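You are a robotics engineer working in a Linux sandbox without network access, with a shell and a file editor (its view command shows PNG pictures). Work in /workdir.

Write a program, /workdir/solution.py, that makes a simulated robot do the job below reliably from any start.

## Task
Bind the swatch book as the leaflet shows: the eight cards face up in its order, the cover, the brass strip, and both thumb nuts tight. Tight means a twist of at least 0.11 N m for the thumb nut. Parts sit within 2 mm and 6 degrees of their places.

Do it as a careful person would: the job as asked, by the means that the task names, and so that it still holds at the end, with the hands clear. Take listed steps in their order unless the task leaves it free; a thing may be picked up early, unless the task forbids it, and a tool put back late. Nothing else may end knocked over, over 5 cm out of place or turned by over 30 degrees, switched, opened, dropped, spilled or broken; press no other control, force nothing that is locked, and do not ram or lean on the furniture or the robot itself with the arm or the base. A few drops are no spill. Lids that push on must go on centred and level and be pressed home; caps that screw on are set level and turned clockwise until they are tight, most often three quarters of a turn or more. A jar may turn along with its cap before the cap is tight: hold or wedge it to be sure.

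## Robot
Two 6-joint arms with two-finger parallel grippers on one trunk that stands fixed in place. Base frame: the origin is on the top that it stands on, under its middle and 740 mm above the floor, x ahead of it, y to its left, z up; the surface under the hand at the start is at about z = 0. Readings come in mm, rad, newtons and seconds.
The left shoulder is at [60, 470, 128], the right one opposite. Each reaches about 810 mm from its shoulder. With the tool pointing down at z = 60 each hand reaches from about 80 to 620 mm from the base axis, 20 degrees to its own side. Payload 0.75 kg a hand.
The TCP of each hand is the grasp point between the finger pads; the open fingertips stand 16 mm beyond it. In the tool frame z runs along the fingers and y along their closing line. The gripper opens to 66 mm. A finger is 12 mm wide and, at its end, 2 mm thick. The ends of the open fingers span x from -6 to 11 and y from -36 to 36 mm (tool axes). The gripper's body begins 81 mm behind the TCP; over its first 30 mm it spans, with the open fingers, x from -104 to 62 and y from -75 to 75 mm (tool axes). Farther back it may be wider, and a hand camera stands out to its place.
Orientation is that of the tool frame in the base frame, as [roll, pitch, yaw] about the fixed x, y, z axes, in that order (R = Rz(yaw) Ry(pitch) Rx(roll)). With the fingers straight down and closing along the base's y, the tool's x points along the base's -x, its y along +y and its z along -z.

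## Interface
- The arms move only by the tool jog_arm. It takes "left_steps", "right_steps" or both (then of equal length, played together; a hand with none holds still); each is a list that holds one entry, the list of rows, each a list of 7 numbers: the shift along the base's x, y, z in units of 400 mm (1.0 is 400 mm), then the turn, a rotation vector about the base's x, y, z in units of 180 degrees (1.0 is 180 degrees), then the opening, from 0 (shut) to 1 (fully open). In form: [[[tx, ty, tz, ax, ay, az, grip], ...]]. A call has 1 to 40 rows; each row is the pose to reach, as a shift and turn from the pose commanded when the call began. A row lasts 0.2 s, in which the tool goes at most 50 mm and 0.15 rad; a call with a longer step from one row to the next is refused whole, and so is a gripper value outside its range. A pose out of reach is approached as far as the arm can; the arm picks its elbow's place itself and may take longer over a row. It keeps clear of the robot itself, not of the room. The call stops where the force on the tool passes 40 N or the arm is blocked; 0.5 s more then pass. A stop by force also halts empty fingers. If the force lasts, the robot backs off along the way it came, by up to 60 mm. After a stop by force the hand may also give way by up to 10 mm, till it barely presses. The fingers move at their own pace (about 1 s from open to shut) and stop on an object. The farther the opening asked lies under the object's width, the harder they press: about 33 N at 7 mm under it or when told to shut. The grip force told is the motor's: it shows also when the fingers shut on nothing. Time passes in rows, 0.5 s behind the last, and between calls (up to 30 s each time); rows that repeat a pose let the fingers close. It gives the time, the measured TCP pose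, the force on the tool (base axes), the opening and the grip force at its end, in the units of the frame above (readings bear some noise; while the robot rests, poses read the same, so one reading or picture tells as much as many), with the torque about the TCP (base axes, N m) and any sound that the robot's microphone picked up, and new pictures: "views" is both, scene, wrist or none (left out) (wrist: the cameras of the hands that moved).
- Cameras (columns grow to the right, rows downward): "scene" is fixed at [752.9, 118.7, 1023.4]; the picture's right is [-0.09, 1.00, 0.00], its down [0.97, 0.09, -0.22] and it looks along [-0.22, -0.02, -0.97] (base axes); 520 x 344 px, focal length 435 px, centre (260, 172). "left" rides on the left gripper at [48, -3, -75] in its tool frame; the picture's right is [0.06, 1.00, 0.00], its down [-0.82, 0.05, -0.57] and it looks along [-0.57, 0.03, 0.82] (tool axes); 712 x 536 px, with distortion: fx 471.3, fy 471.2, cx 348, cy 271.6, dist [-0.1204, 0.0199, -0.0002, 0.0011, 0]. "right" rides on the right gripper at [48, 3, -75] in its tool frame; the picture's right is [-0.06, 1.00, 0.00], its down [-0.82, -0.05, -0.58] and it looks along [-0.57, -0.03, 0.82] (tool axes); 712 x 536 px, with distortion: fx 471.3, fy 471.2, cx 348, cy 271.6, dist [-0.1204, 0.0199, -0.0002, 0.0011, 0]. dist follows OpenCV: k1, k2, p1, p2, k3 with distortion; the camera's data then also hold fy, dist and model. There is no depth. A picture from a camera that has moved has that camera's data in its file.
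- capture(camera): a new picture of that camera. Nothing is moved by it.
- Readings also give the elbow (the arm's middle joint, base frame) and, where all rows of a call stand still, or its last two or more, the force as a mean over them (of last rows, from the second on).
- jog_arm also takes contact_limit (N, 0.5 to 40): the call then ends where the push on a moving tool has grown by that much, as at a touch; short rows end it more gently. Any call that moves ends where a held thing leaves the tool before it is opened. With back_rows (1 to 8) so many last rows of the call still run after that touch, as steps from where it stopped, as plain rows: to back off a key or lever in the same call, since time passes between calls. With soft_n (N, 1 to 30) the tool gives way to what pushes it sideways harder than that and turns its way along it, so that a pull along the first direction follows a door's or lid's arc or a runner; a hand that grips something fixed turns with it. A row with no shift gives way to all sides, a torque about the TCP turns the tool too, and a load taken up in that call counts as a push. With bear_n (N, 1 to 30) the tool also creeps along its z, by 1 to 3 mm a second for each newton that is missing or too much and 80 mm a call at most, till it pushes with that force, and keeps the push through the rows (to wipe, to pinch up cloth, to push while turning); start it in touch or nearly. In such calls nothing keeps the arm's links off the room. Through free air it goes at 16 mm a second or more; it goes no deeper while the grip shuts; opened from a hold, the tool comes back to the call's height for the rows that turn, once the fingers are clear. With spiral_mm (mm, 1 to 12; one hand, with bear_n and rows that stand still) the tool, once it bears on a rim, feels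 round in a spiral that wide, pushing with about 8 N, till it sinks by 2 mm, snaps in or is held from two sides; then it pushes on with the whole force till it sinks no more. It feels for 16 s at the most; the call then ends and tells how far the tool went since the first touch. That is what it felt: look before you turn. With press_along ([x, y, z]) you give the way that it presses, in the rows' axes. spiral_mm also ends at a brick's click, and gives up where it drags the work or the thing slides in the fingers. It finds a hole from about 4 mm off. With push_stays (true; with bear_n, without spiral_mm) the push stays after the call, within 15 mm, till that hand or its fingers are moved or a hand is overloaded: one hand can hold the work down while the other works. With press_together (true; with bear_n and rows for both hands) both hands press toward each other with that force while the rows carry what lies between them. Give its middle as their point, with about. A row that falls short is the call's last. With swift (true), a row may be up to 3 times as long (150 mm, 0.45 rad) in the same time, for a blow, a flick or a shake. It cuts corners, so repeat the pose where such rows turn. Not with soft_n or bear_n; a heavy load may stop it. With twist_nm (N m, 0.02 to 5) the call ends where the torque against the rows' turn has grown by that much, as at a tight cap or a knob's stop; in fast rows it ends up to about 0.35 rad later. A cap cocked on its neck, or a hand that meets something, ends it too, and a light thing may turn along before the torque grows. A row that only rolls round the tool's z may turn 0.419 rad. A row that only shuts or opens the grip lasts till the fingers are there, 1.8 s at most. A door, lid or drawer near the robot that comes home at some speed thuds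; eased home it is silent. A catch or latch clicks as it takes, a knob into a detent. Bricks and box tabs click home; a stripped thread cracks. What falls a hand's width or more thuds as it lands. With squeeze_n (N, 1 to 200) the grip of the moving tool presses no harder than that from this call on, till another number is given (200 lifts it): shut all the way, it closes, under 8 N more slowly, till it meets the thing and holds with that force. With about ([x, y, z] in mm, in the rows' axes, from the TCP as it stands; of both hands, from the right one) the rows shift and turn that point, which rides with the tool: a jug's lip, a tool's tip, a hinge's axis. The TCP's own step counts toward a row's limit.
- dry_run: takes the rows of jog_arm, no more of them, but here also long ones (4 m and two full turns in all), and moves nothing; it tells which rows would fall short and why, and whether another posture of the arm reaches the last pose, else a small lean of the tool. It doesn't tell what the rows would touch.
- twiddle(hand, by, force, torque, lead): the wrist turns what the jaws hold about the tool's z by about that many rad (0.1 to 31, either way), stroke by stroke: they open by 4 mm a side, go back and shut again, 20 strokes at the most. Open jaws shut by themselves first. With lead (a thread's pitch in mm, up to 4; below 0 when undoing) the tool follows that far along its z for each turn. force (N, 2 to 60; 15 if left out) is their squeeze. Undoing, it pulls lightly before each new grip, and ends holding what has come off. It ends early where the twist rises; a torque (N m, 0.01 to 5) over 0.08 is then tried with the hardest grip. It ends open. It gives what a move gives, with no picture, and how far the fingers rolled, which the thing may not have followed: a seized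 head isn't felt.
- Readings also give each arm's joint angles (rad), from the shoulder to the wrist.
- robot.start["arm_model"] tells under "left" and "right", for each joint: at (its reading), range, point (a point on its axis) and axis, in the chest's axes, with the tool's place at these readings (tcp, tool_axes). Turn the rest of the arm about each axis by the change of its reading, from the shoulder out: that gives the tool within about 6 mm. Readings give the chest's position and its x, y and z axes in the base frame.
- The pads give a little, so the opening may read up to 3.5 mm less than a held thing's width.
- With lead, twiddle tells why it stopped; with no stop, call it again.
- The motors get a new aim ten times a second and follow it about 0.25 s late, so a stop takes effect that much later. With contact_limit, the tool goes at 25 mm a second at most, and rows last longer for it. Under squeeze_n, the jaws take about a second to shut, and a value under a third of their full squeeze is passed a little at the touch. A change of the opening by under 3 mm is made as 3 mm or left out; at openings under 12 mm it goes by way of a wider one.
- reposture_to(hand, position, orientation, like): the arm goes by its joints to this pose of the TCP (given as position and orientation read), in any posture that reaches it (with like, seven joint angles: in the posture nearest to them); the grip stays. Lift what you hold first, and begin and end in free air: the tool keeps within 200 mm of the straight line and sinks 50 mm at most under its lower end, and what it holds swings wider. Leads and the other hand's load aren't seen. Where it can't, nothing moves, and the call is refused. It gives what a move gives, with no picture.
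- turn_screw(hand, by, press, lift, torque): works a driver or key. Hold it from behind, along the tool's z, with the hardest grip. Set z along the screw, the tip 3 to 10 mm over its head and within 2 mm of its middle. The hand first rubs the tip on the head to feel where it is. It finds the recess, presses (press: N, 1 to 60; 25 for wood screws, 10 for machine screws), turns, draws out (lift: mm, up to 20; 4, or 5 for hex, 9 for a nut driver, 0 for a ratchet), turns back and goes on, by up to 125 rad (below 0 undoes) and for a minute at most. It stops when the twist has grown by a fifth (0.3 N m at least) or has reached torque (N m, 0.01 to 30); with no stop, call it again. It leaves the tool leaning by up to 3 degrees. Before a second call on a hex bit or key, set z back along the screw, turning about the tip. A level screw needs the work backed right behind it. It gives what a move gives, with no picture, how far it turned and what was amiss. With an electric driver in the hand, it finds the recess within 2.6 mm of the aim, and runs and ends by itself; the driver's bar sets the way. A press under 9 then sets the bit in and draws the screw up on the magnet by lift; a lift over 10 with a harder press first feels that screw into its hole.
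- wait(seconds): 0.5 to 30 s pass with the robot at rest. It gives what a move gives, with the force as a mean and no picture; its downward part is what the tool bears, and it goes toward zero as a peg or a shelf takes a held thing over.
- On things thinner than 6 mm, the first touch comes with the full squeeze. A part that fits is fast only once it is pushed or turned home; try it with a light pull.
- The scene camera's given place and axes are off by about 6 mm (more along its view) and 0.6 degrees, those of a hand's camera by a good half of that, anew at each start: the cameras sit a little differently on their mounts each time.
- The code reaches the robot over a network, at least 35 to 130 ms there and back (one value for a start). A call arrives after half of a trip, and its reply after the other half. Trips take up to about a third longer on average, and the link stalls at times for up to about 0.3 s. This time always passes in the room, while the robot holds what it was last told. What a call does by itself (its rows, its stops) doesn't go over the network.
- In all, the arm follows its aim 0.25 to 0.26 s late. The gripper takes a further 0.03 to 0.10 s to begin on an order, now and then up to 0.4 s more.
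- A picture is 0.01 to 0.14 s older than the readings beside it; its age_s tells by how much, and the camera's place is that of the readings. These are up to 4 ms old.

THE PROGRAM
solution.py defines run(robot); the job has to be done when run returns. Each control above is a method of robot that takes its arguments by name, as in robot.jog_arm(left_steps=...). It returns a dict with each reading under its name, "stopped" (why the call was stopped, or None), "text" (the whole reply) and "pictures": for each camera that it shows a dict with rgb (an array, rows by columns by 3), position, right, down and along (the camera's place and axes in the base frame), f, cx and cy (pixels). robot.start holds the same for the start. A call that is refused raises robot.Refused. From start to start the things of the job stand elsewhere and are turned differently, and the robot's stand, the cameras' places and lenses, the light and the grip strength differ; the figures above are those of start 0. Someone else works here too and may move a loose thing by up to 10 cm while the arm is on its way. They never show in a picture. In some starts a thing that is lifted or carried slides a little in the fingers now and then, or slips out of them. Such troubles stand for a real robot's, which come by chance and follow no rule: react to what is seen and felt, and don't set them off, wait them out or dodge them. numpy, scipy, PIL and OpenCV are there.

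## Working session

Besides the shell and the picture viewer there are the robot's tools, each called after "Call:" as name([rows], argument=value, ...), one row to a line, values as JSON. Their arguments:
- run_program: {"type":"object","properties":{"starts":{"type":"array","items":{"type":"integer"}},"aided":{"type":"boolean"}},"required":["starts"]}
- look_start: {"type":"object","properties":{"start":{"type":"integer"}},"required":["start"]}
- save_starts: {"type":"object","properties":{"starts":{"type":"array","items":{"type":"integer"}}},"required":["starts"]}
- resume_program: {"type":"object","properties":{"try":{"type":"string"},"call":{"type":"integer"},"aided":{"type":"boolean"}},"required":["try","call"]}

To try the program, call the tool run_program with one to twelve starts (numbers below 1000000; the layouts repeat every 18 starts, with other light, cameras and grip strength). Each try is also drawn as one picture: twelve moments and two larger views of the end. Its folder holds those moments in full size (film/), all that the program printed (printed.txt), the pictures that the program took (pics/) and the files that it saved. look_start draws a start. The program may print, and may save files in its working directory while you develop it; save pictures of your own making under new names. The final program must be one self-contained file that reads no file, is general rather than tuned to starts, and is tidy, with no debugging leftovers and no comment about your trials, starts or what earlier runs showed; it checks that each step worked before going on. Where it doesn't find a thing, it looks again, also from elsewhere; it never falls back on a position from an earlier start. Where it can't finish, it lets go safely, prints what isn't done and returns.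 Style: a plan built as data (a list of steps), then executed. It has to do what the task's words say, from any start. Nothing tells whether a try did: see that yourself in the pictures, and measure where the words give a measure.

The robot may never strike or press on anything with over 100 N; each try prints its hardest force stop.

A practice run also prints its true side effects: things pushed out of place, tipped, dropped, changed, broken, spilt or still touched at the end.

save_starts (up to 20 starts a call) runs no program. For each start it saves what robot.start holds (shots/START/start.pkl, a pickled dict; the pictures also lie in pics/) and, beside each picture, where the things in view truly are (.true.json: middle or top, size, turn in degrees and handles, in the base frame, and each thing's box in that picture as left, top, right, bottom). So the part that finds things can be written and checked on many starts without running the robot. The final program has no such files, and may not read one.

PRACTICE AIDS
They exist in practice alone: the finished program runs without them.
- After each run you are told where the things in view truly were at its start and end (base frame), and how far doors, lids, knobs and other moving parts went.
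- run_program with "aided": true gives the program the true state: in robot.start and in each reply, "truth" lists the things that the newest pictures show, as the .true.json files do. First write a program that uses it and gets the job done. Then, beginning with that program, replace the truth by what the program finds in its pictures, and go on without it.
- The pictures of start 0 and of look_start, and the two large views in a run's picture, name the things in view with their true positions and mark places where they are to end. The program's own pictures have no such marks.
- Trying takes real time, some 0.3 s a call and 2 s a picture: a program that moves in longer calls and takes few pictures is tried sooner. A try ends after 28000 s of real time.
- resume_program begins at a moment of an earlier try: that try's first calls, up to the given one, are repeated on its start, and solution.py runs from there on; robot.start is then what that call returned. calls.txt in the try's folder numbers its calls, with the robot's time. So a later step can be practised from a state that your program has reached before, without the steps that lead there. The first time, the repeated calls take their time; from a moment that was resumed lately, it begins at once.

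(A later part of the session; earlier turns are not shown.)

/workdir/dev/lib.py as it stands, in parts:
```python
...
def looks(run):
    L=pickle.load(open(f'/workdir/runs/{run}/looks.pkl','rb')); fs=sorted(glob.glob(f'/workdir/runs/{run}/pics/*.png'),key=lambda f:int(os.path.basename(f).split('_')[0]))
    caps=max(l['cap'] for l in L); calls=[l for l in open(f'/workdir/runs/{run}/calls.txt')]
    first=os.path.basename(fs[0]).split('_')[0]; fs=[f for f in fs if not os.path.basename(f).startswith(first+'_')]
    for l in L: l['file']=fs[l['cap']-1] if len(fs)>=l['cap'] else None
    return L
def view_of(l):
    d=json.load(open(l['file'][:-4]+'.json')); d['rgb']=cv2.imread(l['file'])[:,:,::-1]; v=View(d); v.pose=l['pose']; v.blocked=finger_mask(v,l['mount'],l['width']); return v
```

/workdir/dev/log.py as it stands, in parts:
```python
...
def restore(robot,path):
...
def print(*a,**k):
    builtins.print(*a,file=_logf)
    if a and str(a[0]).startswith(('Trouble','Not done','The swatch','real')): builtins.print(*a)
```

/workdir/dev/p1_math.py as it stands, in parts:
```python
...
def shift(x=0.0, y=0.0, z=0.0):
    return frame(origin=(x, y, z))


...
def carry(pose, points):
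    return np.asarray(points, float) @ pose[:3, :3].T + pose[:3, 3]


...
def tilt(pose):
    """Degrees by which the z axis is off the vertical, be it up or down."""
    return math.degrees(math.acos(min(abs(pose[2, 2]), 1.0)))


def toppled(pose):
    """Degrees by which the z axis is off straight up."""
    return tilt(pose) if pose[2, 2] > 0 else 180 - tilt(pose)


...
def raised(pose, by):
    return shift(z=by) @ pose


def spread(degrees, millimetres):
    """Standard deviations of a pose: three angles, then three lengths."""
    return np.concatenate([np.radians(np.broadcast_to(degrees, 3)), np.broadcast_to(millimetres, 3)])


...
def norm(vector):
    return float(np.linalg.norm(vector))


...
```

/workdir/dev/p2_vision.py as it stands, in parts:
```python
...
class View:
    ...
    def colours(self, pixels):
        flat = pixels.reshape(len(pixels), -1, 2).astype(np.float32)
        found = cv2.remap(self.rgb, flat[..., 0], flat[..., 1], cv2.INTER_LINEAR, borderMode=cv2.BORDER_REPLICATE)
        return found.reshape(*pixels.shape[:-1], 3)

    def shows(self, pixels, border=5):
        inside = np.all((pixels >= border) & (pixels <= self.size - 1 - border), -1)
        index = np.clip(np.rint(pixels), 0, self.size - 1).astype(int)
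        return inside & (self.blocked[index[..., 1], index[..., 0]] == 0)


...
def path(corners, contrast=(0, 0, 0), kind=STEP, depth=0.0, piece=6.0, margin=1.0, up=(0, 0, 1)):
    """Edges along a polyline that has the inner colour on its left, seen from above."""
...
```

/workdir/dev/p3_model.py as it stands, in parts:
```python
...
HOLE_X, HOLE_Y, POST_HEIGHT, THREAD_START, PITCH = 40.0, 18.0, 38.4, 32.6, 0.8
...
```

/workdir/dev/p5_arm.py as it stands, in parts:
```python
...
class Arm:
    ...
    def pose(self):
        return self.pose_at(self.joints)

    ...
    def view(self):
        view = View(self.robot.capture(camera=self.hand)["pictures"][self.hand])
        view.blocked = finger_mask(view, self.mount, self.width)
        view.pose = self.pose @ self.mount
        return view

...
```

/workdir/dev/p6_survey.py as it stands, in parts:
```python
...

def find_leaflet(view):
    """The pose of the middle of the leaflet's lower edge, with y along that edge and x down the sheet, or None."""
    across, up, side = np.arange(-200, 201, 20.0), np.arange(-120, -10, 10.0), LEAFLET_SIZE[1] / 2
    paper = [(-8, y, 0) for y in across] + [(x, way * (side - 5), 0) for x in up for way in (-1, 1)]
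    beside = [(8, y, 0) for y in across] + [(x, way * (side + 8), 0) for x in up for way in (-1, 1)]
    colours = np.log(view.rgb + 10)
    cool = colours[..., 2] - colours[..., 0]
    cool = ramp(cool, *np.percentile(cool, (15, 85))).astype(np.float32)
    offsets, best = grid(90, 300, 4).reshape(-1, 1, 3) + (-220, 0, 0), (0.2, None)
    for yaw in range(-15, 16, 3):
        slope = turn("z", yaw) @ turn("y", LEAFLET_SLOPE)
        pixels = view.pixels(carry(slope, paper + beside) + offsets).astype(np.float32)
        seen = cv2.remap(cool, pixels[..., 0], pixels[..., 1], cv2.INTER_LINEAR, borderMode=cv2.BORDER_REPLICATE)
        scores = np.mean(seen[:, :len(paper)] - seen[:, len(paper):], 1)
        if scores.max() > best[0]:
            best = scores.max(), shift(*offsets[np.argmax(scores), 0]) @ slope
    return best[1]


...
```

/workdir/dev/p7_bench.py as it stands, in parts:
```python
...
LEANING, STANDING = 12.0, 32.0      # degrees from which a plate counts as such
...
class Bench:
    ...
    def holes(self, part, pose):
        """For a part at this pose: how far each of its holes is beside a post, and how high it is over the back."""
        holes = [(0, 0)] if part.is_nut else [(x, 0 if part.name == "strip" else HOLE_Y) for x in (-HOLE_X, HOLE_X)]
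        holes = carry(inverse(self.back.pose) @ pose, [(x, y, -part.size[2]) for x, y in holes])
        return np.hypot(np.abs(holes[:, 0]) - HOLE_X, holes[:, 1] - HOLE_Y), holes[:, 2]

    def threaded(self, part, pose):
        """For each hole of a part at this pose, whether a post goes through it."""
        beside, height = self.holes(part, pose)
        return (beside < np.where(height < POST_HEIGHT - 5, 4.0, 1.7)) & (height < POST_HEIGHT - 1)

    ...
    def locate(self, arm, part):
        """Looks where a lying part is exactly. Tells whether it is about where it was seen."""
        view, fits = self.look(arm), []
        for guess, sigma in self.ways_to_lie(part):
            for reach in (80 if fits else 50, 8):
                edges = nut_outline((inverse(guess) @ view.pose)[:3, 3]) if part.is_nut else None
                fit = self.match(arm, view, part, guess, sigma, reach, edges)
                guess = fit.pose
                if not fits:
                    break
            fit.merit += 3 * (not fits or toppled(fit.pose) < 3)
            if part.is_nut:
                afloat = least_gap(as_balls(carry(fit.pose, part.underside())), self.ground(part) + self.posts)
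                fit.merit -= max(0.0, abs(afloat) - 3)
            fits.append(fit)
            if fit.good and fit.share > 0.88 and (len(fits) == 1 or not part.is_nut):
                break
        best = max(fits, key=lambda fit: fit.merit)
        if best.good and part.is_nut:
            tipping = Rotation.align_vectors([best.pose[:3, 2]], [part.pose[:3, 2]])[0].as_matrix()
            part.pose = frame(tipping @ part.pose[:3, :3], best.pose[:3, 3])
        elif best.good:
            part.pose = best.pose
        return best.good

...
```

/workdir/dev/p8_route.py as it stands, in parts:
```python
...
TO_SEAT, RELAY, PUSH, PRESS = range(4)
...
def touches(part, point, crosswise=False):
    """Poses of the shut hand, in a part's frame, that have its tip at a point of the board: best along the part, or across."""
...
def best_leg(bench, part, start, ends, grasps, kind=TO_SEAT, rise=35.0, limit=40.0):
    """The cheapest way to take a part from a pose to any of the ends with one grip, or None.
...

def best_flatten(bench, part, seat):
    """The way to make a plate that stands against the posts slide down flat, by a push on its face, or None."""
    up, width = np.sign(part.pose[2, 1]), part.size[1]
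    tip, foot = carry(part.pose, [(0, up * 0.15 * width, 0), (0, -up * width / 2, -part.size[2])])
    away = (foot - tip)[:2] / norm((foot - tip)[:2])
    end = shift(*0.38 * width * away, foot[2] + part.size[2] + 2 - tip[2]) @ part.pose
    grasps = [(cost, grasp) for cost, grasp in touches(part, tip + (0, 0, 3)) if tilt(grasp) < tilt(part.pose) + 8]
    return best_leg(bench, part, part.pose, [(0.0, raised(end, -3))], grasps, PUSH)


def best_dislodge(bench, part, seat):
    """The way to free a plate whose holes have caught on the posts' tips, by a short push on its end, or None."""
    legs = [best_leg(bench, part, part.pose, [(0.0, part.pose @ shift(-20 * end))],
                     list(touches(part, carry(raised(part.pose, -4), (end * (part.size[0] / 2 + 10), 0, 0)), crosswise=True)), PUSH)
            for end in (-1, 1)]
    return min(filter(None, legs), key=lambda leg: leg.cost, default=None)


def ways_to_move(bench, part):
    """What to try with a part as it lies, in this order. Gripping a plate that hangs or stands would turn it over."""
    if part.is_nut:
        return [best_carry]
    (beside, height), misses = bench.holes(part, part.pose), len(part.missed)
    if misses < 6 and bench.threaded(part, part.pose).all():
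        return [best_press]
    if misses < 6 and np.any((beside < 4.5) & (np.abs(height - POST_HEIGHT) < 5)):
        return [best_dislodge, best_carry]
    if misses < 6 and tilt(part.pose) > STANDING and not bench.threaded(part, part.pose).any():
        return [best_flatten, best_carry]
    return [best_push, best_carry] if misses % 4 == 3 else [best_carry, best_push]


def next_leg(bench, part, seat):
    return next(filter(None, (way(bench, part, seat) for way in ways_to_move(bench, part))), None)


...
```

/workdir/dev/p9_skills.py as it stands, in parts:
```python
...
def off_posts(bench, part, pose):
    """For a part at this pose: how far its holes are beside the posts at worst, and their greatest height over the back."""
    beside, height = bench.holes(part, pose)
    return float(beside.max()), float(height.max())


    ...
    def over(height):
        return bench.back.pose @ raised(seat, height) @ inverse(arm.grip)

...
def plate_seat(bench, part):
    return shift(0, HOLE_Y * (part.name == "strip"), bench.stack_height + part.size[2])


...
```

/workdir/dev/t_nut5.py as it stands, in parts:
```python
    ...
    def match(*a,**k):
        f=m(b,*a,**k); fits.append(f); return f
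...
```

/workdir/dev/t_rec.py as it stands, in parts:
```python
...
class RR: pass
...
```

```bash
cd /workdir/dev; cat p9_*.py pa_*.py
```

```text
# ---------------------------------------------------------------------------
# Handling
# ---------------------------------------------------------------------------

def approach(bench, part, seat):
    """Takes an open hand over a part. Gives the move to make with it from there."""
    for _ in bench.clues(part):
        for attempt in range(4):
            leg, expected, ways = next_leg(bench, part, seat), part.pose, ways_to_move(bench, part)
            if leg is None:
                break
            bench.travel(leg.arm, raised(part.pose @ leg.grasp, 45))
            leg.arm.set_opening(opening_for(part))
            if not bench.locate(leg.arm, part):
                part.missed.append(part.pose @ leg.grasp)
                break
            if alike(expected, part.pose, 4 + 4 * attempt, 6) and (ways == ways_to_move(bench, part) or attempt > 1):
                return leg
    raise Setback(f"the {part.name} is not to be found where a hand can get at it")


def close_in(bench, arm, part, grasp):
    """Lowers the open fingers round a part. Tells whether it was there and nothing held them up."""
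    for _ in range(3):
        expected = part.pose
        arm.come_down(bench.hover(part, part.pose @ grasp, 16), 1.0)
        if not bench.locate(arm, part) or not alike(expected, part.pose, 20, 10):
            return False
        miss = gap(arm.pose, part.pose @ grasp)
        if norm(miss[3:5]) < 2.5 and norm(miss[:3]) < math.radians(2.5):
            break
    return arm.sink(part.pose @ grasp) < 4.5


def pick(bench, arm, part, grasp):
    """Grips a part and lifts it. Tells whether that worked; if not, the hand is open above it."""
    part.missed.append(part.pose @ grasp)
    if close_in(bench, arm, part, grasp):
        arm.set_opening(0, squeeze_n=12 if part.name in CARD_COLOURS else 20)
        if arm.holds(part):
            grip = inverse(arm.pose) @ part.pose
            arm.held, arm.grip = part, shift(y=-part.box(grip)[0][1, 3]) @ grip
            bench.lift(arm)
            bench.check_grip(arm)
            part.missed.clear()
            return True
        arm.set_opening(opening_for(part))
    arm.rise(40)
    return False


def poke(bench, part, leg):
    """Pushes a plate along, or presses it down, with the shut fingers."""
    arm, start, end = leg.arm, part.pose @ leg.grasp, leg.to @ leg.grasp
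    part.missed.append(start)
    arm.set_opening(0, squeeze_n=12)
    arm.come_down(bench.hover(part, start, 16), 1.0)
    if leg.kind == PRESS:
        arm.sink(end, insist=9.0)
        part.pose = bench.back.pose @ plate_seat(bench, part)
    elif arm.sink(start) < 2:
        for waypoint in (displaced(start, share * gap(start, end)) for share in (0.25, 0.5, 0.75, 1.0)):
            arm.line(waypoint, 3.0)
            if norm(gap(arm.pose, waypoint)[3:]) > 9:
                break
        part.pose = shift(*0.85 * gap(start, arm.pose)[3:]) @ part.pose
    arm.rise(40, 40)
    arm.set_opening(opening_for(part))


def let_go(arm):
    part = arm.held
    arm.set_opening(opening_for(part))
    part.pose, arm.held = arm.pose @ arm.grip, None


def set_down(bench, arm, place):
    part = arm.held
    arm.come_down(bench.hover(part, place @ inverse(arm.grip), 10), 1.0)
    arm.sink(raised(place @ inverse(arm.grip), 1.0))
    let_go(arm)
    if toppled(part.pose) < 30:
        part.pose = part.resting(part.box()[0], bench.ground(part))
    arm.rise(40)


def fetch(bench, part, seat):
    """Gets a part into a hand that can take it to its seat. Gives that carry, or None if it is on the posts already."""
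    for _ in range(8):
        leg = approach(bench, part, seat)
        if leg.kind in (PUSH, PRESS):
            poke(bench, part, leg)
            if leg.kind == PRESS:
                return None
        elif pick(bench, leg.arm, part, leg.grasp):
            if leg.kind == TO_SEAT:
                return leg
            bench.travel(leg.arm, raised(leg.to @ inverse(leg.arm.grip), 35))
            bench.check_grip(leg.arm)
            set_down(bench, leg.arm, leg.to)
        bench.locate(leg.arm, part)
    raise Setback(f"the {part.name} does not come within reach")


def put_aside(bench, arm):
    """Puts the held part down where there is room. If it does not come away it is left where it is."""
    part = arm.held
    try:
        bench.lift(arm)
    except Setback:
        let_go(arm)
        return
    part.pose, grasp = arm.pose @ arm.grip, inverse(arm.grip)
    obstacles, balls = bench.obstacles(part), hand_balls(part.size[1], opening_for(part))
    _, place = min(((cost + strain(arm, end @ grasp, 35) + crowding(arm, end @ grasp, balls, obstacles, 30.0), end)
                    for ends in free_places(bench, part) for cost, end in ends), key=lambda option: option[0])
    bench.travel(arm, raised(place @ grasp, 35))
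    set_down(bench, arm, place)


# ---------------------------------------------------------------------------
# Binding
# ---------------------------------------------------------------------------

SEATING = 0.08                  # N m: more than a nut takes while it runs free
TWISTS = (0.14, 0.125, 0.112)   # N m: the proofs of tightness; the job asks for 0.11
FEED = PITCH / math.tau         # mm for each radian


def off_posts(bench, part, pose):
    """For a part at this pose: how far its holes are beside the posts at worst, and their greatest height over the back."""
    beside, height = bench.holes(part, pose)
    return float(beside.max()), float(height.max())


def thread(bench, arm, seat):
    """Lowers the held part over the posts' tips. Gives the hand's pose for any height of the part over the back."""
    part = arm.held
    seat = shift(z=part.size[2] - seat[2, 3]) @ seat

    def over(height):
        return bench.back.pose @ raised(seat, height) @ inverse(arm.grip)

    bench.travel(arm, over(POST_HEIGHT + 24))
    bench.check_grip(arm)
    for attempt in range(8):
        arm.come_down(over(POST_HEIGHT + 3.5), 0.35)
        bench.check_grip(arm)
        if off_posts(bench, part, arm.pose @ arm.grip)[0] < (0.55 if part.is_nut else 0.8) + 0.1 * attempt:
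            for height in (1, -4 if part.is_nut else -7):
                arm.sink(over(POST_HEIGHT + height), insist=8.0)
            bench.check_grip(arm)
            beside, height = off_posts(bench, part, arm.pose @ arm.grip)
            if beside < 1.8 and height < POST_HEIGHT - 1.8:
                return over
        arm.rise(14)
    raise Setback(f"the {part.name} does not go onto the posts")


def plate_seat(bench, part):
    return shift(0, HOLE_Y * (part.name == "strip"), bench.stack_height + part.size[2])


def stack(bench, name):
    """Puts a plate on the posts, on top of those that are there."""
    part = bench.plates[name]
    leg = fetch(bench, part, plate_seat(bench, part))
    if leg:
        over = thread(bench, leg.arm, inverse(bench.back.pose) @ leg.to)
        tips = carry(inverse(leg.arm.grip), TIP_CORNERS)[:, 2].min() + part.size[2]
        leg.arm.sink(over(bench.stack_height + 1.5 + max(0.0, -tips)))
        let_go(leg.arm)
        leg.arm.rise(60)


def is_stacked(bench, name):
    part, below = bench.plates[name], bench.stack_height
    seat = plate_seat(bench, part)
    if part.pose is not None and norm((part.pose - bench.back.pose @ seat)[:2, 3]) > 25:
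        return False
    arm = watcher(bench, part, bench.back.pose @ seat)
    view = bench.look(arm)
    fit = bench.match(arm, view, part, bench.back.pose @ seat, spread((4, 1, 0.7), (0.8, 0.8, 3)), 24)
    if not fit.good:
        return False
    bench.locate_posts(view, seat[2, 3])
    part.pose = fit.pose
    beside, height = off_posts(bench, part, part.pose)
    if beside < 2.2 and -1.6 < height - below < 6.5:
        part.pose, part.seat = bench.back.pose @ seat, seat
    return part.seat is not None


def nut_seat(index):
    return shift((-HOLE_X, HOLE_X)[index], HOLE_Y, THREAD_START + NUT_SIZE[2])


def start_nut(bench, index):
    """Sets a nut on its post."""
    leg = fetch(bench, bench.nuts[index], nut_seat(index))
    thread(bench, leg.arm, inverse(bench.back.pose) @ leg.to)
    let_go(leg.arm)
    leg.arm.rise(22)


def measure_nut(bench, arm, nut, yaw):
    """Sights a nut on its post from two sides. Gives how far it is beside the post, and how far above the strip."""
    crossing, pull = np.zeros((3, 3)), np.zeros(3)
    for angle in (math.degrees(STROKE), 0):
        bench.travel(arm, raised(round_nut(bench, nut, yaw - angle), 30))
        eye = bench.sight_nut(arm, nut)
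        ray = nut.pose[:3, 3] - eye
        across = np.eye(3) - np.outer(ray, ray) / (ray @ ray)
        crossing, pull = crossing + across, pull + across @ eye
    nut.pose = frame(nut.pose[:3, :3], np.linalg.solve(crossing, pull))
    beside, height = off_posts(bench, nut, nut.pose)
    return beside, height - bench.stack_height


def is_on_post(bench, index):
    nut = bench.nuts[index]
    elsewhere, nut.pose = nut.pose, bench.back.pose @ nut_seat(index)
    try:
        arm, yaw = best_stroke(bench, nut)
        beside, height = measure_nut(bench, arm, nut, yaw)
    except Setback:
        beside = height = math.inf
    if beside < 2.2 and -1.5 < height < 8:
        nut.seat = nut_seat(index)
    elif not 4 < height < 16:
        nut.pose = elsewhere
    return nut.seat is not None


def roll_freely(arm, angle, correction):
    if arm.roll(angle, correction):
        raise Setback(f"the {arm.hand} fingers caught on something")


def centre_on(arm, goal):
    """Brings the open fingers exactly to a pose, by rolling to and fro."""
    for attempt in range(6):
        miss = gap(arm.pose, goal) * (1, 1, 0, 1, 1, 1)
        if max(math.degrees(norm(miss[:2])), norm(miss[3:5]), abs(miss[5])) < 1.3 + 0.2 * attempt:
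            return
        roll_freely(arm, 1.2, 0.85 * miss)
        roll_freely(arm, -1.2, np.zeros(6))
    raise Setback(f"the {arm.hand} hand does not come to rest over the nut")


def stroke(bench, arm, nut, yaw, angle, torque, pace):
    """Grips a nut, turns it clockwise and goes back with open fingers. Tells whether the nut stood up to that torque."""
    press = 1.2 * min(angle, 1.0)
    bench.sight_nut(arm, nut)
    centre_on(arm, round_nut(bench, nut, yaw))
    arm.set_opening(0, squeeze_n=200)
    if not arm.holds(nut):
        raise Setback(f"the fingers did not close on the {nut.name}")
    start = arm.pose
    stopped = arm.roll(angle, np.r_[0, 0, 0, 0, 0, -FEED * angle - press], torque, pace)
    arm.set_opening(CLEAR_OF_NUT)
    turned = math.radians(heading(inverse(start) @ arm.pose @ turn("z", -90)) + 90)
    roll_freely(arm, -turned, np.r_[0, 0, 0, 0, 0, press + FEED * (angle - turned)])
    nut.pose = raised(nut.pose, -np.clip(off_posts(bench, nut, nut.pose)[1] - bench.stack_height, 0, FEED * max(turned, 0)))
    return stopped


def tighten(bench, index):
    """Runs a nut down till it meets the strip, and then tries it with more than the twist asked."""
    nut, twists = bench.nuts[index], list(TWISTS)
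    arm, yaw = best_stroke(bench, nut)
    _, height = measure_nut(bench, arm, nut, yaw)
    arm.settle()
    arm.set_opening(CLEAR_OF_NUT)
    centre_on(arm, raised(round_nut(bench, nut, yaw), 11))
    for _ in range(math.ceil(max(height, 0) / (FEED * STROKE)) + 8):
        near = off_posts(bench, nut, nut.pose)[1] - bench.stack_height < 1.5
        if stroke(bench, arm, nut, yaw, STROKE, SEATING if near else TWISTS[0], 0.1 if near else 0.3):
            nut.tight = stroke(bench, arm, nut, yaw, 0.5, twists.pop(0), 0.05)
            if nut.tight or not twists:
                break
        else:
            twists = list(TWISTS)
    arm.rise(22)


def is_tight(bench, index):
    nut = bench.nuts[index]
    if nut.tight:
        arm, yaw = best_stroke(bench, nut)
        nut.tight = measure_nut(bench, arm, nut, yaw)[1] < 1.8
    return nut.tight


# ---------------------------------------------------------------------------
# The job
# ---------------------------------------------------------------------------

def get_ready(bench):
    bench.survey()
    for arm in bench.arms:
        bench.get_bearings(arm)


def is_ready(bench):
    return all(len(arm.sightings) >= 3 for arm in bench.arms)


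def stand_clear(bench):
    """Empties the hands and takes them out of the way."""
    for arm in bench.arms:
        if arm.held:
            arm.set_opening(0)
            if arm.holds(arm.held):
                put_aside(bench, arm)
            else:
                arm.held.pose, arm.held = None, None
        if arm.pose[2, 3] < 120:
            arm.set_opening(min(FULL_OPENING, max(arm.opening, arm.width + 12)))
            arm.rise(60)
    for arm in bench.arms:
        bench.park(arm)


def is_clear(bench):
    return all(arm.held is None and arm.pose[2, 3] > 120 for arm in bench.arms)


@dataclass
class Step:
    what: str
    action: object
    check: object
    arguments: tuple = ()
    tries: int = 8
    vital: bool = True      # the steps after it build on it


PLAN = [Step("find the kit", get_ready, is_ready),
        *(Step(f"put the {name} on the posts", stack, is_stacked, (name,)) for name in LEAFLET_ORDER),
        *(Step(f"set thumb nut {index + 1} on its post", start_nut, is_on_post, (index,)) for index in (0, 1)),
        *(Step(f"tighten thumb nut {index + 1}", tighten, is_tight, (index,), tries=5, vital=False) for index in (0, 1))]
FINISH = Step("take the hands clear", stand_clear, is_clear, tries=3)


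def carry_out(bench, step):
    """Does a step and checks it. After trouble it clears the hands, looks anew, and goes on from what it finds."""
    for attempt in range(step.tries):
        try:
            if attempt:
                stand_clear(bench)
                bench.survey()
                if step.check(bench, *step.arguments):
                    return True
            step.action(bench, *step.arguments)
            if step.check(bench, *step.arguments):
                return True
            print(f"Trouble with '{step.what}': it does not pass its check")
        except (Setback, bench.robot.Refused, ValueError) as trouble:
            print(f"Trouble with '{step.what}': {trouble}")
    return False


def run(robot):
    bench, undone = Bench(robot), []
    for index, step in enumerate(PLAN):
        if not carry_out(bench, step):
            undone += PLAN[index:] if step.vital else [step]
            if step.vital:
                break
    if not carry_out(bench, FINISH):
        undone.append(FINISH)
    print("Not done: " + "; ".join(step.what for step in undone) if undone else "The swatch book is bound.")
```

```bash
cd /workdir/dev; cat devtools.py log.py drops2.py xr.py build.sh; cat t_nut5.py t_nut6.py lib.py
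```

```text
import pickle,time,json,os
np.set_printoptions(linewidth=200,suppress=True,precision=2)
def layout():
    c,a,b=80,188,275; z=19.5
    d={'black':(-c,-a,z,0),'purple':(c,b,z,180),'blue':(-c,-b,z,180),'green':(c,a,z,0),'yellow':(c,-b,z,180),'orange':(-c,b,z,180),'red':(-c,a,z,0),'pink':(c,-a,z,180),'cover':(35,0,21,90),'strip':(108,0,21,90),'back':(-75,0,17,90)}
    return {k:shift(*v[:3])@turn('z',v[3]) for k,v in d.items()}
def draw(view,fit,im=None,s=1):
    if im is None: im=cv2.resize(view.rgb[:,:,::-1].astype(np.uint8),None,fx=s,fy=s,interpolation=cv2.INTER_CUBIC)
    if fit.edges is None: return im
    a=view.project(carry(fit.pose,fit.edges.point-fit.edges.half*.6)); b=view.project(carry(fit.pose,fit.edges.point+fit.edges.half*.6))
    for p,q,w in zip(a,b,fit.weight):
        cv2.line(im,tuple((((p+.5)*s-.5)*16).astype(int)),tuple((((q+.5)*s-.5)*16).astype(int)),(0,255,0) if w>.15 else (0,0,255),1,cv2.LINE_AA,4)
    return im
def deg(d): return np.concatenate([np.degrees(d[:3]),d[3:]])
def show(T): return np.r_[T[:3,3],Rotation.from_matrix(T[:3,:3]).as_euler('xyz',degrees=True)]

_n=[0]; _ctx={'im':None,'tag':''}
def _flush():
    if _ctx['im'] is not None: cv2.imwrite(f"o{_n[0]:03d}.jpg",_ctx['im'],[1,80]); _ctx['im']=None
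_fit=fit_edges
def fit_edges(view,edges,guess,pivot,sigma,boxes=(),reach=40):
    f=_fit(view,edges,guess,pivot,sigma,boxes,reach)
    if _ctx.get('view') is not view: _flush(); _n[0]+=1; _ctx['view']=view
    who=sys._getframe(1); w=who.f_code.co_name
    if w=='match':
        w+=' '+who.f_locals['part'].name[:6]; up=who.f_back
        if up.f_code.co_name=='locate' and len(up.f_locals['fits'])>0: return f
    _ctx['im']=draw(view,f,_ctx['im'])
    d=deg(untwist(inverse(pivot)@f.pose@inverse(guess)@pivot))
    if w not in ('<genexpr>','__init__'): print(f"  o{_n[0]} {w} r{reach} {f.found:.0f} {f.share:.2f} d",d)
    return f
import sys
def _wrap(owner,name,after=None,before=None):
    g=globals() if owner is None else None
    f=g[name] if g else getattr(owner,name)
    def w(*a,**k):
        if before: before(*a,**k)
        r=f(*a,**k)
        if after: after(r,*a,**k)
        return r
    if g: g[name]=w
    else: setattr(owner,name,w)
class Rec:
    def __init__(s,r): s.r=r; s.calls=0; s.caps=0; s.start=r.start; s.Refused=r.Refused; s.clock=0; s.truth=None
    def __getattr__(s,k):
        def f(**kw):
            s.calls+=1; s.caps+=k=='capture'; r=getattr(s.r,k)(**kw); s.clock=r.get('clock',s.clock); s.truth=r.get('truth',s.truth)
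            if r.get('stopped'): print('  STOP',k,r['stopped'])
            if k=='twiddle' or 'sound' in r or 'heard' in r.get('text',''): print('  TEXT',k,[l for l in r['text'].split('\n') if not l.startswith(('left_','right_','chest','clock','truth'))])
            return r
        return f
def _c(a): return f'[{a.robot.calls} {a.robot.clock:.0f}s]'
_wrap(Arm,'come_down',lambda r,a,g,w: print(_c(a),'come_down',a.hand,deg(gap(a.pose,g))))
_wrap(Arm,'sink',lambda r,a,g,**k: print(_c(a),'sink',a.hand,deg(gap(a.pose,g))))
_wrap(Arm,'set_opening',lambda r,a,o,**k: o==0 and print(_c(a),'grip',a.width,r[a.hand+'_grip_force']))
_wrap(None,'off_posts',lambda r,b,p,T: sys._getframe(2).f_code.co_name in ('stroke','tighten','measure_nut') or print('     off_posts %.2f h %.1f'%r,show(inverse(b.back.pose)@T)))
_wrap(None,'next_leg',lambda l,b,p,s: print(f"== {p.name} NO LEG",show(p.pose)) if l is None else print(f"== {p.name} {'SRPD'[l.kind]} {l.arm.hand} c{l.cost:.1f} lean{math.degrees(math.asin(l.grasp[2,0])):.0f} off{carry(l.grasp,[2.6,0,12])[0]:.0f} from",show(p.pose),'' if l.kind==0 else f'via {show(l.to)}'))
_wrap(Bench,'locate_posts',lambda r,b,v,h: print('     back',show(b.back.pose)))
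_wrap(Bench,'survey',lambda r,b: print('survey',[(p.name[:6],None if p.pose is None else show(p.pose)[[0,1,5]].round().tolist()) for p in b.parts if p.seat is None]))

def checkpoint(b,tag):
    _flush(); nm=lambda p: p and p.name
    st={'arms':[{k:v for k,v in vars(a).items() if k not in ('robot','chain','held')}|{'held':nm(a.held),'chain':vars(a.chain)} for a in b.arms],'parts':[(p.pose,p.seat,p.tight) for p in b.parts],'leaflet':b.leaflet}
    pickle.dump(st,open(f'cp{b.robot.calls}.pkl','wb')); print(f'CHECKPOINT {b.robot.calls} {b.robot.clock:.0f}s',tag)
def restore(robot,path):
    st=pickle.load(open(path,'rb')); b=Bench.__new__(Bench); b.robot=robot; robot.calls=int(path.split('cp')[-1][:-4])
    b.edges,b.fixtures=board_model(); b.back,b.plates=plate('back'),{n:plate(n) for n in LEAFLET_ORDER}; b.nuts=[thumb_nut('first thumb nut'),thumb_nut('second thumb nut')]
    b.parts=[b.back,*b.plates.values(),*b.nuts]; b.leaflet=st['leaflet']; b.arms=[]
    for p,(P,S,*t) in zip(b.parts,st['parts']): p.pose,p.seat,p.tight=P,S,bool(t and t[0])
    b.back.seat=np.eye(4)
    if not isinstance(b.leaflet,list): b.leaflet=[(b.leaflet@shift(-LEAFLET_SIZE[0]/2,0,-2),(*np.divide(LEAFLET_SIZE,2),6))]
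    for d in st['arms']:
        a=Arm.__new__(Arm); a.__dict__.update(d); a.robot=robot; a.chain=Chain.__new__(Chain); a.chain.__dict__.update(d['chain'])
        a.held=next((p for p in b.parts if p.name==d['held']),None); b.arms.append(a)
        if 'aim' not in d: a.aim=a.chain.forward(a.joints)
    return b
_looks=[]
def _keep(v,b,a):
    _looks.append({'n':_n[0],'cap':a.robot.caps,'hand':a.hand,'pose':v.pose,'tool':a.pose,'width':a.width,'mount':a.mount,'held':a.held and a.held.name,'grip':a.grip,'parts':{p.name:(p.pose,p.seat) for p in b.parts},'who':[sys._getframe(i).f_code.co_name for i in (2,3)]})
    pickle.dump(_looks,open('looks.pkl','wb'))
_wrap(Bench,'look',_keep)

_wrap(Arm,'roll',lambda r,a,an,c,*x,**k: r and print(_c(a),'roll %.2f'%an,r,a.width,show(a.pose)[:3]))
_wrap(None,'roll_freely',before=lambda a,an,c: an==1.2 and print('     miss',deg(c/.85)[[0,1,3,4,5]]))
_wrap(None,'centre_on',lambda r,a,g: print(_c(a),'centre',deg(gap(a.pose,g))[[0,1,3,4,5]]))
_wrap(None,'measure_nut',lambda r,b,a,n,y: print(_c(a),'measure beside %.2f h %.2f'%r,show(n.pose)[:3]))
_carry_out=carry_out
def carry_out(b,step):
    checkpoint(b,step.what+' t%.0f'%(time.time()-_t0)); return _carry_out(b,step)
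_wrap(None,'stand_clear',before=lambda b: checkpoint(b,'before recover'))
def _loc(r,b,a,p):
    t=''
    if b.robot.truth and (not r or toppled(p.pose)>3):
        t=[(np.round(carry(inverse(a.board),x['centre'])).tolist(),x['yaw'],x['tilt']) for x in b.robot.truth if ('nut' if p.is_nut else p.name) in x['name']]
    if not r or t: print('  LOCATE',p.name,r,show(p.pose),'top %.0f'%toppled(p.pose),t)
    if r and _ctx['im'] is not None:
        v=_ctx['view']; e=nut_outline((inverse(p.pose)@v.pose)[:3,3]) if p.is_nut else p.edges
        for q in v.pixels(carry(p.pose,e.point)): cv2.circle(_ctx['im'],tuple(int(np.clip(x,-999,9999)) for x in q.round()),1,(255,0,255),-1)
_wrap(Bench,'locate',_loc)
_wrap(None,'poke',lambda r,b,p,l: print(_c(l.arm),'poked',show(p.pose)))
_wrap(None,'pick',lambda r,b,a,p,g: r or print(_c(a),'PICK FAILED',p.name))
_wrap(None,'stroke',lambda r,b,a,n,y,an,tq,pc: print(_c(a),'stroke',an,tq,r,'h %.2f'%(n.pose[2,3]-57.2)))
_run=run; _t0=time.time()
def run(robot):
    robot=Rec(robot); _run(robot); _flush(); print('real',time.time()-_t0,'cpu',time.process_time())
def resume(robot,path,first,recovering=False):
    b=restore(Rec(robot),path)
    if recovering: stand_clear(b); b.survey()
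    for step in PLAN[first:]+[FINISH]:
        if not carry_out(b,step): break
    _flush()
import builtins
_logf=open('log.txt','w',buffering=1)
def print(*a,**k):
    builtins.print(*a,file=_logf)
    if a and str(a[0]).startswith(('Trouble','Not done','The swatch','real')): builtins.print(*a)

# dev only: make the fingers open above the posts
import random
DROP={'left':None,'done':[],'rng':None,'salt':2,'times':{'black':3,'purple':2,'blue':2,'green':1,'yellow':1,'orange':1,'red':0,'pink':1,'cover':1,'strip':2,'first thumb nut':1,'second thumb nut':1}}
_jog=Arm.jog
def jog(self,steps,**o):
    fr=sys._getframe(1); names=[]
    while fr: names.append(fr.f_code.co_name); fr=fr.f_back
    if self.held is None or 'thread' not in names or 'come_down' not in names or DROP['done'].count(self.held.name)>=DROP['times'][self.held.name]:
        return _jog(self,steps,**o)
    R=DROP['rng']=DROP['rng'] or random.Random(DROP['salt']+int(abs(self.robot.start['left_position'][0]*1000+self.robot.start['right_position'][1]*77)))
    if DROP['left'] is None: DROP['left']=[R.random(),R.choice([0,0,0,1,1,2])]
    share,skip=DROP['left']
    if skip: DROP['left'][1]-=1; return _jog(self,steps,**o)
    k=int(share*len(steps)); steps=steps[:k+3]; wide=min(66,self.width+8)/66
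    rows=[[*map(float,s[3:]/400),*map(float,s[:3]/math.pi),wide if i>=k else 0.0] for i,s in enumerate(steps)]
    self.note(self.robot.jog_arm(**{f"{self.hand}_steps":[rows]})); self.aim=displaced(self.aim,steps[-1])
    DROP['done'].append(self.held.name); DROP['left']=None
    print('DROPPED',self.held.name,show(self.pose@self.grip))
    self.opening=wide*66
    _jog(self,[np.zeros(6)]*2); h=self.held; self.held=None; self.rise(30); self.held=h; self.opening=0.0
    raise Setback('synthetic drop')
Arm.jog=jog
PLAN[13:]=[]

def run(robot): resume(robot,'/workdir/runs/034_start14/cp126.pkl',2,True)
PLAN[3:]=[]
#!/bin/bash
# build.sh [extra.py]: dev build
cd /workdir/dev; cat p[0-9a]_*.py devtools.py log.py $1 > ../solution.py; python3 -m py_compile ../solution.py
exec(open('/workdir/dev/t_rec.py').read())
run=sys.argv[1]; L=looks(run); cps=sorted(glob.glob(f'/workdir/runs/{run}/cp*.pkl'),key=lambda f:int(f.split('cp')[-1][:-4]))
b=restore(RR(),cps[-1])
def replay(l,name,verbose=True,pose=None):
    for p in b.parts: p.pose,p.seat=l['parts'][p.name]
    part=[p for p in b.parts if p.name==name][0]; arm=[a for a in b.arms if a.hand==l['hand']][0]
    if pose is not None: part.pose=pose
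    for a in b.arms: a.held=None
    v=view_of(l); b.look=lambda a: v; fits=[]
    m=Bench.match
    def match(*a,**k):
        f=m(b,*a,**k); fits.append(f); return f
    b.match=match; ok=b.locate(arm,part)
    fs=[fits[0]]+fits[2::2]; fs.sort(key=lambda f:-f.merit)
    if verbose:
        print(l['n'],l['who'],ok,'top %.0f'%toppled(part.pose),'|',' ; '.join('t%.0f m%.1f s%.2f n%d%s'%(toppled(f.pose),f.merit,f.share,f.found,'*'*(f is fits[0])) for f in fs[:4]),'| 180:',['m%.1f s%.2f'%(f.merit,f.share) for f in fs if toppled(f.pose)>165][:2])
    return v,part,fs
if __name__=='__main__':
  ims=[]
  for l in [l for l in L if l['who'][0]=='locate' and l['n']>=int(sys.argv[2])][:int(sys.argv[3])]:
    v,p,fs=replay(l,'first thumb nut')
    c=v.pixels(p.pose[:3,3]).astype(int); im=v.rgb[:,:,::-1].astype(np.uint8)
    ims.append(cv2.resize(cv2.getRectSubPix(im,(130,130),tuple(map(float,c))),None,fx=2,fy=2,interpolation=cv2.INTER_CUBIC))
  while len(ims)%5: ims.append(ims[0]*0)
  cv2.imwrite('/tmp/m.png',np.vstack([np.hstack(ims[i:i+5]) for i in range(0,len(ims),5)]))
exec(open('/workdir/dev/lib.py').read())
out=[]; ims=[]
ring=np.array([(r*math.cos(a),r*math.sin(a),0) for r in (4.3,5.5,6.7,7.9) for a in np.arange(24)*math.pi/12])
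for run in sorted(os.path.basename(d) for d in glob.glob('/workdir/runs/03[0-48]_*')):
    try: L=looks(run)
    except Exception as e: continue
    row=[]
    for i,l in enumerate(L[:-1]):
        if l['file'] is None or l['who'][0]!='locate': continue
        nxt=L[i+1]['parts']
        for n in ('first thumb nut','second thumb nut'):
            A,B=l['parts'][n][0],nxt[n][0]
            if A is None or B is None or norm((A-B)[:3,3])==0 or norm((A-B)[:2,3])>12 or toppled(B)>6: continue
            v=view_of(l); px=v.pixels(carry(B,ring)); ok=v.shows(px)
            if ok.sum()<40: continue
            c=np.log(v.colours(px)[ok].mean(1)+10); r=np.ptp(np.percentile(c,(5,95)))
            row.append('%.2f'%r); cc=v.pixels(B[:3,3])
            ims.append((r,run,cv2.resize(cv2.getRectSubPix(v.rgb[:,:,::-1].astype(np.uint8),(110,110),tuple(map(float,cc))),None,fx=1,fy=1)))
    print(run,' '.join(row))
ims.sort(key=lambda t:t[0]); sel=[t for t in ims if t[0]>0.12][:66]
T=[]
for r,run,im in sel: cv2.putText(im,'%.2f'%r,(2,12),0,.45,(255,255,255),1); T.append(im)
while len(T)%11: T.append(T[0]*0)
cv2.imwrite('/tmp/m.png',np.vstack([np.hstack(T[i:i+11]) for i in range(0,len(T),11)]))
import sys,pickle,json,time,glob,os
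sys.path.insert(0,'/workdir/dev')
for f in sorted(glob.glob('/workdir/dev/p[0-9a]_*.py')): exec(compile(open(f).read(),f,'exec'))
from mont import mont
exec(open('/workdir/dev/devtools.py').read())
def looks(run):
    L=pickle.load(open(f'/workdir/runs/{run}/looks.pkl','rb')); fs=sorted(glob.glob(f'/workdir/runs/{run}/pics/*.png'),key=lambda f:int(os.path.basename(f).split('_')[0]))
    caps=max(l['cap'] for l in L); calls=[l for l in open(f'/workdir/runs/{run}/calls.txt')]
    first=os.path.basename(fs[0]).split('_')[0]; fs=[f for f in fs if not os.path.basename(f).startswith(first+'_')]
    for l in L: l['file']=fs[l['cap']-1] if len(fs)>=l['cap'] else None
    return L
def view_of(l):
    d=json.load(open(l['file'][:-4]+'.json')); d['rgb']=cv2.imread(l['file'])[:,:,::-1]; v=View(d); v.pose=l['pose']; v.blocked=finger_mask(v,l['mount'],l['width']); return v
```

```bash
cd /workdir/dev; cat t_rec.py; python3 - <<'E'
import glob,re,collections,numpy as np
D=collections.defaultdict(list)
for f in sorted(glob.glob('/workdir/runs/03[0-8]_*/log.txt')):
    L=open(f).read().split('\n')
    for i,l in enumerate(L):
        m=re.match(r'\s+o(\d+) match (\w+) r24 (\d+) ([\d.]+) d \[(.*)\]',l)
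        if m:
            nxt=[x for x in L[i+1:i+5] if 'off_posts' in x]
            ok=any('CHECKPOINT' in x and 'before' not in x for x in L[i+1:i+6])
            if ok: D[m[2]].append((float(m[4]),float(m[5].split()[0]),f.split('/')[3],m[1]))
for k,v in D.items():
    v.sort(); print(k,len(v),[(a,b) for a,b,*_ in v[:5]],'maxroll',sorted([(abs(b),r,n) for a,b,r,n in v])[-3:])
E
```

```text
exec(open('/workdir/dev/t_plan.py').read().split("if __name__")[0])
class RR: pass
def rb(path): return restore(RR(),'/workdir/runs/'+path+'.pkl')
src=open('/workdir/dev/log.py').read(); exec(src[src.index('def restore'):src.index('_looks=[]')])
def scene(f):
    d=json.load(open('/workdir/runs/'+f+'.json')); d['rgb']=cv2.imread('/workdir/runs/'+f+'.png')[:,:,::-1]; return View(d)
def plan(b,p,seat):
    t=time.time(); l=next_leg(b,p,seat); print('  ',p.name,show(p.pose),'->',l and desc(l,p),l and l.kind==2 and (l.to-p.pose)[:3,3],'%.1fs'%(time.time()-t)); return l
black 23 [(0.73, 2.67), (0.73, 9.23), (0.78, 3.58), (0.78, 6.29), (0.79, 0.5)] maxroll [(6.34, '033_start27', '15'), (8.12, '030_start22', '15'), (9.23, '030_start23', '19')]
purple 22 [(0.97, 0.32), (0.98, 0.7), (0.99, 0.51), (0.99, 0.67), (0.99, 0.71)] maxroll [(0.72, '032_start1', '37'), (1.09, '032_start21', '31'), (1.46, '038_start2', '32')]
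blue 20 [(0.9, 0.83), (0.92, 1.88), (0.94, 0.54), (0.96, 0.89), (0.97, 6.58)] maxroll [(2.61, '030_start24', '30'), (2.7, '033_start27', '29'), (6.58, '032_start1', '49')]
green 20 [(0.65, 11.9), (0.97, -0.2), (0.97, 0.16), (0.97, 0.43), (0.98, 0.54)] maxroll [(0.87, '032_start21', '52'), (0.87, '033_start27', '37'), (11.9, '038_start8', '104')]
yellow 19 [(0.95, 0.6), (0.95, 0.82), (0.96, 0.92), (0.96, 1.33), (0.97, 0.42)] maxroll [(2.1, '032_start24', '57'), (2.11, '033_start27', '53'), (2.15, '030_start24', '51')]
orange 19 [(0.82, 0.18), (0.88, 6.65), (0.9, 5.61), (0.91, 0.57), (0.92, 0.6)] maxroll [(5.61, '038_start2', '157'), (6.65, '030_start27', '59'), (7.3, '034_start12', '80')]
red 19 [(0.87, 0.91), (0.88, 5.06), (0.9, 0.01), (0.92, 3.72), (0.93, 2.4)] maxroll [(3.72, '033_start27', '67'), (5.06, '033_start20', '74'), (7.19, '034_start12', '130')]
pink 19 [(0.98, 0.84), (0.98, 7.44), (0.99, 2.01), (0.99, 2.32), (1.0, 0.12)] maxroll [(2.32, '033_start27', '80'), (2.42, '030_start24', '78'), (7.44, '034_start12', '142')]
cover 16 [(0.89, -0.27), (0.89, 0.27), (0.91, -2.9), (0.91, 0.16), (0.91, 2.63)] maxroll [(2.9, '030_start23', '85'), (5.74, '034_start23', '135'), (6.25, '034_start12', '163')]
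strip 16 [(0.85, -0.81), (0.85, -0.5), (0.88, -6.83), (0.88, -0.31), (0.88, 0.47)] maxroll [(3.09, '034_start12', '187'), (4.03, '033_start20', '100'), (6.83, '034_start23', '160')]
```

```bash
cd /workdir/dev; mkdir -p bak039; cp p[0-9a]_*.py bak039/; python3 - <<'E'
import re
def sub(f,a,b):
    s=open(f).read(); assert s.count(a)==1,(f,a,s.count(a)); open(f,'w').write(s.replace(a,b))
s=open('p8_route.py').read()
i,j=s.index('def best_flatten'),s.index('def next_leg')
s=s[:i]+'''def best_dislodge(bench, part, seat):
    """The way to make a plate that is caught on the posts' tips, or stands against them, slide down flat, or None."""
    length = 20 if len(part.missed) < 2 else 45
    legs = [best_leg(bench, part, part.pose, [(0.0, part.pose @ shift(-length * end))],
                     list(touches(part, carry(raised(part.pose, -4), (end * (part.size[0] / 2 + 10), 0, 0)), crosswise=True)), PUSH)
            for end in (-1, 1)]
    return min(filter(None, legs), key=lambda leg: leg.cost, default=None)


def ways_to_move(bench, part):
    """What to try with a part as it lies, in this order. Gripping a plate that hangs or stands would turn it over."""
    if part.is_nut:
        return [best_carry]
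    (beside, height), threaded, misses = bench.holes(part, part.pose), bench.threaded(part, part.pose), len(part.missed)
    caught = np.any((beside < 4.5) & (np.abs(height - POST_HEIGHT) < 5))
    if misses < 6 and threaded.all():
        return [best_press]
    if misses < 6 and (caught or tilt(part.pose) > STANDING and not threaded.any()):
        return [best_dislodge, best_carry]
    return [best_push, best_carry] if misses % 4 == 3 else [best_carry, best_push]


'''+s[j:]
open('p8_route.py','w').write(s)
sub('p6_survey.py','''def find_leaflet(view):''','''def shows_even_top(view, pose):
    """Whether a nut's top looks as even as it is, if it is in sight. The side with the collar does not."""
    ring = [(radius * math.cos(angle), radius * math.sin(angle), 0) for radius in (4.3, 5.5, 6.7, 7.9)
            for angle in np.arange(24) * math.pi / 12]
    pixels, eye = view.pixels(carry(pose, ring)), (inverse(pose) @ view.pose)[:3, 3]
    shades = np.log(view.colours(pixels)[view.shows(pixels)].mean(1) + 10)
    return eye[2] < 0.5 * norm(eye) or len(shades) < 40 or np.ptp(np.percentile(shades, (5, 95))) < 0.6


def find_leaflet(view):''')
sub('p7_bench.py','''            fit.merit += 3 * (not fits or toppled(fit.pose) < 3)
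''','''            fit.merit += 3 * (not fits or tilt(fit.pose) < 3)
''')
sub('p7_bench.py','''                fit.merit -= max(0.0, abs(afloat) - 3)
''','''                fit.merit -= max(0.0, abs(afloat) - 3)
                if not shows_even_top(view, fit.pose):
                    fit.share, fit.merit = 0.0, -math.inf
''')
E
python3 t_nut5.py 038_start2 222 15
```

```text
223 ['locate', 'w'] True top 171 | t171 m17.6 s0.66 n45 ; t125 m2.0 s0.56 n45 ; t81 m1.6 s0.60 n39 ; t80 m1.5 s0.62 n40 | 180: ['m17.6 s0.66']
224 ['locate', 'w'] False top 0 | t171 m15.6 s0.63 n43 ; t122 m1.6 s0.53 n42 ; t123 m1.4 s0.55 n44 ; t83 m0.7 s0.63 n41 | 180: ['m15.6 s0.63']
227 ['locate', 'w'] True top 173 | t173 m18.4 s0.74 n50 ; t81 m7.4 s0.58 n38 ; t79 m6.7 s0.60 n39 ; t123 m5.5 s0.55 n44 | 180: ['m18.4 s0.74']
228 ['locate', 'w'] True top 179 | t179 m22.2 s0.78 n53 ; t99 m4.1 s0.51 n41 ; t76 m-2.1 s0.53 n34 ; t112 m-2.3 s0.44 n35 | 180: ['m22.2 s0.78']
229 ['locate', 'w'] True top 179 | t179 m22.2 s0.78 n53 ; t85 m2.6 s0.56 n44 ; t89 m1.8 s0.45 n36 ; t88 m1.4 s0.53 n41 | 180: ['m22.2 s0.78']
230 ['locate', 'w'] True top 177 | t177 m18.8 s0.76 n52 ; t99 m6.2 s0.53 n42 ; t99 m5.1 s0.50 n40 ; t88 m4.1 s0.52 n41 | 180: ['m18.8 s0.76']
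231 ['locate', 'w'] True top 178 | t178 m20.1 s0.74 n50 ; t101 m5.4 s0.55 n44 ; t112 m3.2 s0.50 n40 ; t118 m-2.3 s0.44 n35 | 180: ['m20.1 s0.74']
232 ['locate', 'w'] True top 178 | t178 m24.6 s0.84 n57 ; t89 m1.4 s0.53 n42 ; t85 m1.1 s0.51 n40 ; t108 m0.5 s0.47 n38 | 180: ['m24.6 s0.84']
233 ['locate', 'w'] True top 178 | t178 m19.6 s0.75 n51* ; t174 m15.6 s0.66 n45 ; t110 m6.4 s0.56 n45 ; t99 m5.9 s0.54 n43 | 180: ['m19.6 s0.75', 'm15.6 s0.66']
234 ['locate', 'w'] True top 177 | t177 m22.1 s0.79 n54 ; t99 m5.3 s0.55 n44 ; t100 m3.3 s0.50 n40 ; t82 m1.1 s0.55 n36 | 180: ['m22.1 s0.79']
235 ['locate', 'w'] True top 179 | t179 m21.7 s0.84 n57 ; t80 m1.6 s0.63 n41 ; t86 m1.3 s0.56 n36 ; t87 m-1.3 s0.49 n39 | 180: ['m21.7 s0.84']
242 ['locate', 'w'] True top 179 | t179 m21.6 s0.75 n51 ; t100 m5.1 s0.56 n45 ; t100 m4.5 s0.50 n40 ; t67 m0.7 s0.51 n40 | 180: ['m21.6 s0.75']
243 ['locate', 'w'] True top 179 | t179 m22.2 s0.76 n52 ; t98 m5.0 s0.54 n43 ; t88 m4.0 s0.52 n41 ; t76 m3.5 s0.54 n35 | 180: ['m22.2 s0.76']
244 ['locate', 'w'] True top 179 | t179 m25.8 s0.85 n58 ; t80 m1.8 s0.53 n41 ; t81 m1.2 s0.56 n36 ; t88 m0.4 s0.45 n35 | 180: ['m25.8 s0.85']
245 ['locate', 'w'] True top 178 | t178 m22.3 s0.75 n51* ; t178 m21.3 s0.76 n52 ; t88 m6.1 s0.57 n45 ; t98 m5.7 s0.51 n41 | 180: ['m22.3 s0.75', 'm21.3 s0.76']
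```

```bash
cd /workdir/dev; cat > t_st.py <<'E'
exec(open('/workdir/dev/t_rec.py').read())
from multiprocessing import Pool
def one(run):
    out=[]
    try: L=looks(run)
    except Exception: return out
    cps=sorted(glob.glob(f'/workdir/runs/{run}/cp*.pkl'),key=lambda f:int(f.split('cp')[-1][:-4]))
    b=restore(RR(),cps[-1])
    for l in L:
        if l['who'][0]!='is_stacked' or l['file'] is None: continue
        for p in b.parts: p.pose,p.seat=l['parts'][p.name]
        for a in b.arms: a.held=None
        part=[p for p in b.plates.values() if p.seat is None][0]; arm=[a for a in b.arms if a.hand==l['hand']][0]
        v=view_of(l); b.look=lambda a: v; seat=plate_seat(b,part)
        fit=b.match(arm,v,part,b.back.pose@seat,spread((4,1,.7),(.8,.8,3)),24)
        if not fit.good or fit.share>0.88: continue
        be,h=off_posts(b,part,fit.pose); part.pose=fit.pose; t=time.time(); ok=b.locate(arm,part); be2,h2=off_posts(b,part,part.pose)
        out.append(f"{run} o{l['n']} {part.name} w{l['width']:.0f} s{fit.share:.2f} beside {be:.1f} h {h-b.stack_height:.1f} -> {ok} {be2:.1f} h {h2-b.stack_height:.1f} tilt {tilt(part.pose):.0f} {time.time()-t:.1f}s")
    return out
runs=sorted(os.path.basename(d) for d in glob.glob('/workdir/runs/03[0-8]_*'))
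for o in Pool(4).map(one,runs):
    for x in o: print(x)
E
nproc; time python3 t_st.py
```

```text
2
032_start1 o21 black w66 s0.79 beside 1.5 h 1.4 -> True 1.2 h -0.3 tilt 0 8.0s
032_start1 o99 red w66 s0.87 beside 1.1 h 0.7 -> True 1.1 h 0.2 tilt 1 7.9s
032_start12 o25 black w66 s0.82 beside 1.0 h 1.0 -> True 1.0 h 1.6 tilt 3 6.5s
032_start21 o22 black w66 s0.78 beside 1.1 h 5.9 -> True 3.9 h 8.9 tilt 11 7.0s
033_start20 o17 black w66 s0.85 beside 1.2 h 0.8 -> True 1.4 h 1.7 tilt 1 7.9s
033_start20 o74 red w66 s0.88 beside 0.5 h 5.1 -> True 0.5 h 5.7 tilt 6 0.3s
034_start12 o17 black w66 s0.83 beside 1.5 h 2.1 -> True 1.6 h 2.7 tilt 3 7.0s
034_start12 o41 blue w66 s0.74 beside 0.9 h 15.7 -> True 1.4 h 30.0 tilt 41 1.6s
034_start14 o19 black w66 s0.88 beside 1.3 h 0.4 -> True 1.3 h 0.3 tilt 0 6.6s
034_start14 o25 purple w12 s0.82 beside 1.1 h 8.0 -> True 2.8 h 34.1 tilt 48 1.5s
034_start21 o15 black w66 s0.73 beside 1.2 h 3.9 -> True 3.7 h 7.6 tilt 8 6.1s
034_start21 o28 blue w66 s0.75 beside 2.2 h 17.3 -> True 0.7 h 29.9 tilt 41 1.2s
034_start21 o125 strip w30 s0.85 beside 0.9 h -0.9 -> True 0.9 h 0.0 tilt 1 0.1s
034_start23 o160 strip w30 s0.88 beside 1.2 h -2.1 -> True 1.8 h -2.8 tilt 7 1.0s
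038_start2 o26 black w66 s0.86 beside 0.1 h 0.2 -> True 0.1 h 0.2 tilt 0 7.4s
038_start2 o181 cover w12 s0.73 beside 0.6 h -8.9 -> True 4.6 h 20.2 tilt 26 0.4s
038_start5 o22 black w66 s0.87 beside 1.6 h 4.3 -> True 1.6 h 4.7 tilt 4 6.4s
038_start5 o65 blue w66 s0.73 beside 2.0 h 17.9 -> True 0.6 h 30.0 tilt 40 1.2s
038_start5 o114 orange w66 s0.82 beside 0.6 h 0.8 -> True 0.6 h 0.8 tilt 0 1.9s
038_start5 o166 strip w12 s0.88 beside 1.1 h 2.4 -> True 1.6 h 3.2 tilt 1 0.0s
038_start8 o17 black w66 s0.78 beside 1.5 h 4.8 -> True 3.7 h 6.1 tilt 6 1.6s
038_start8 o104 green w0 s0.65 beside 1.3 h 3.5 -> True 5.3 h 22.4 tilt 38 0.1s
real	0m39.954s
user	1m17.801s
sys	0m0.559s
```

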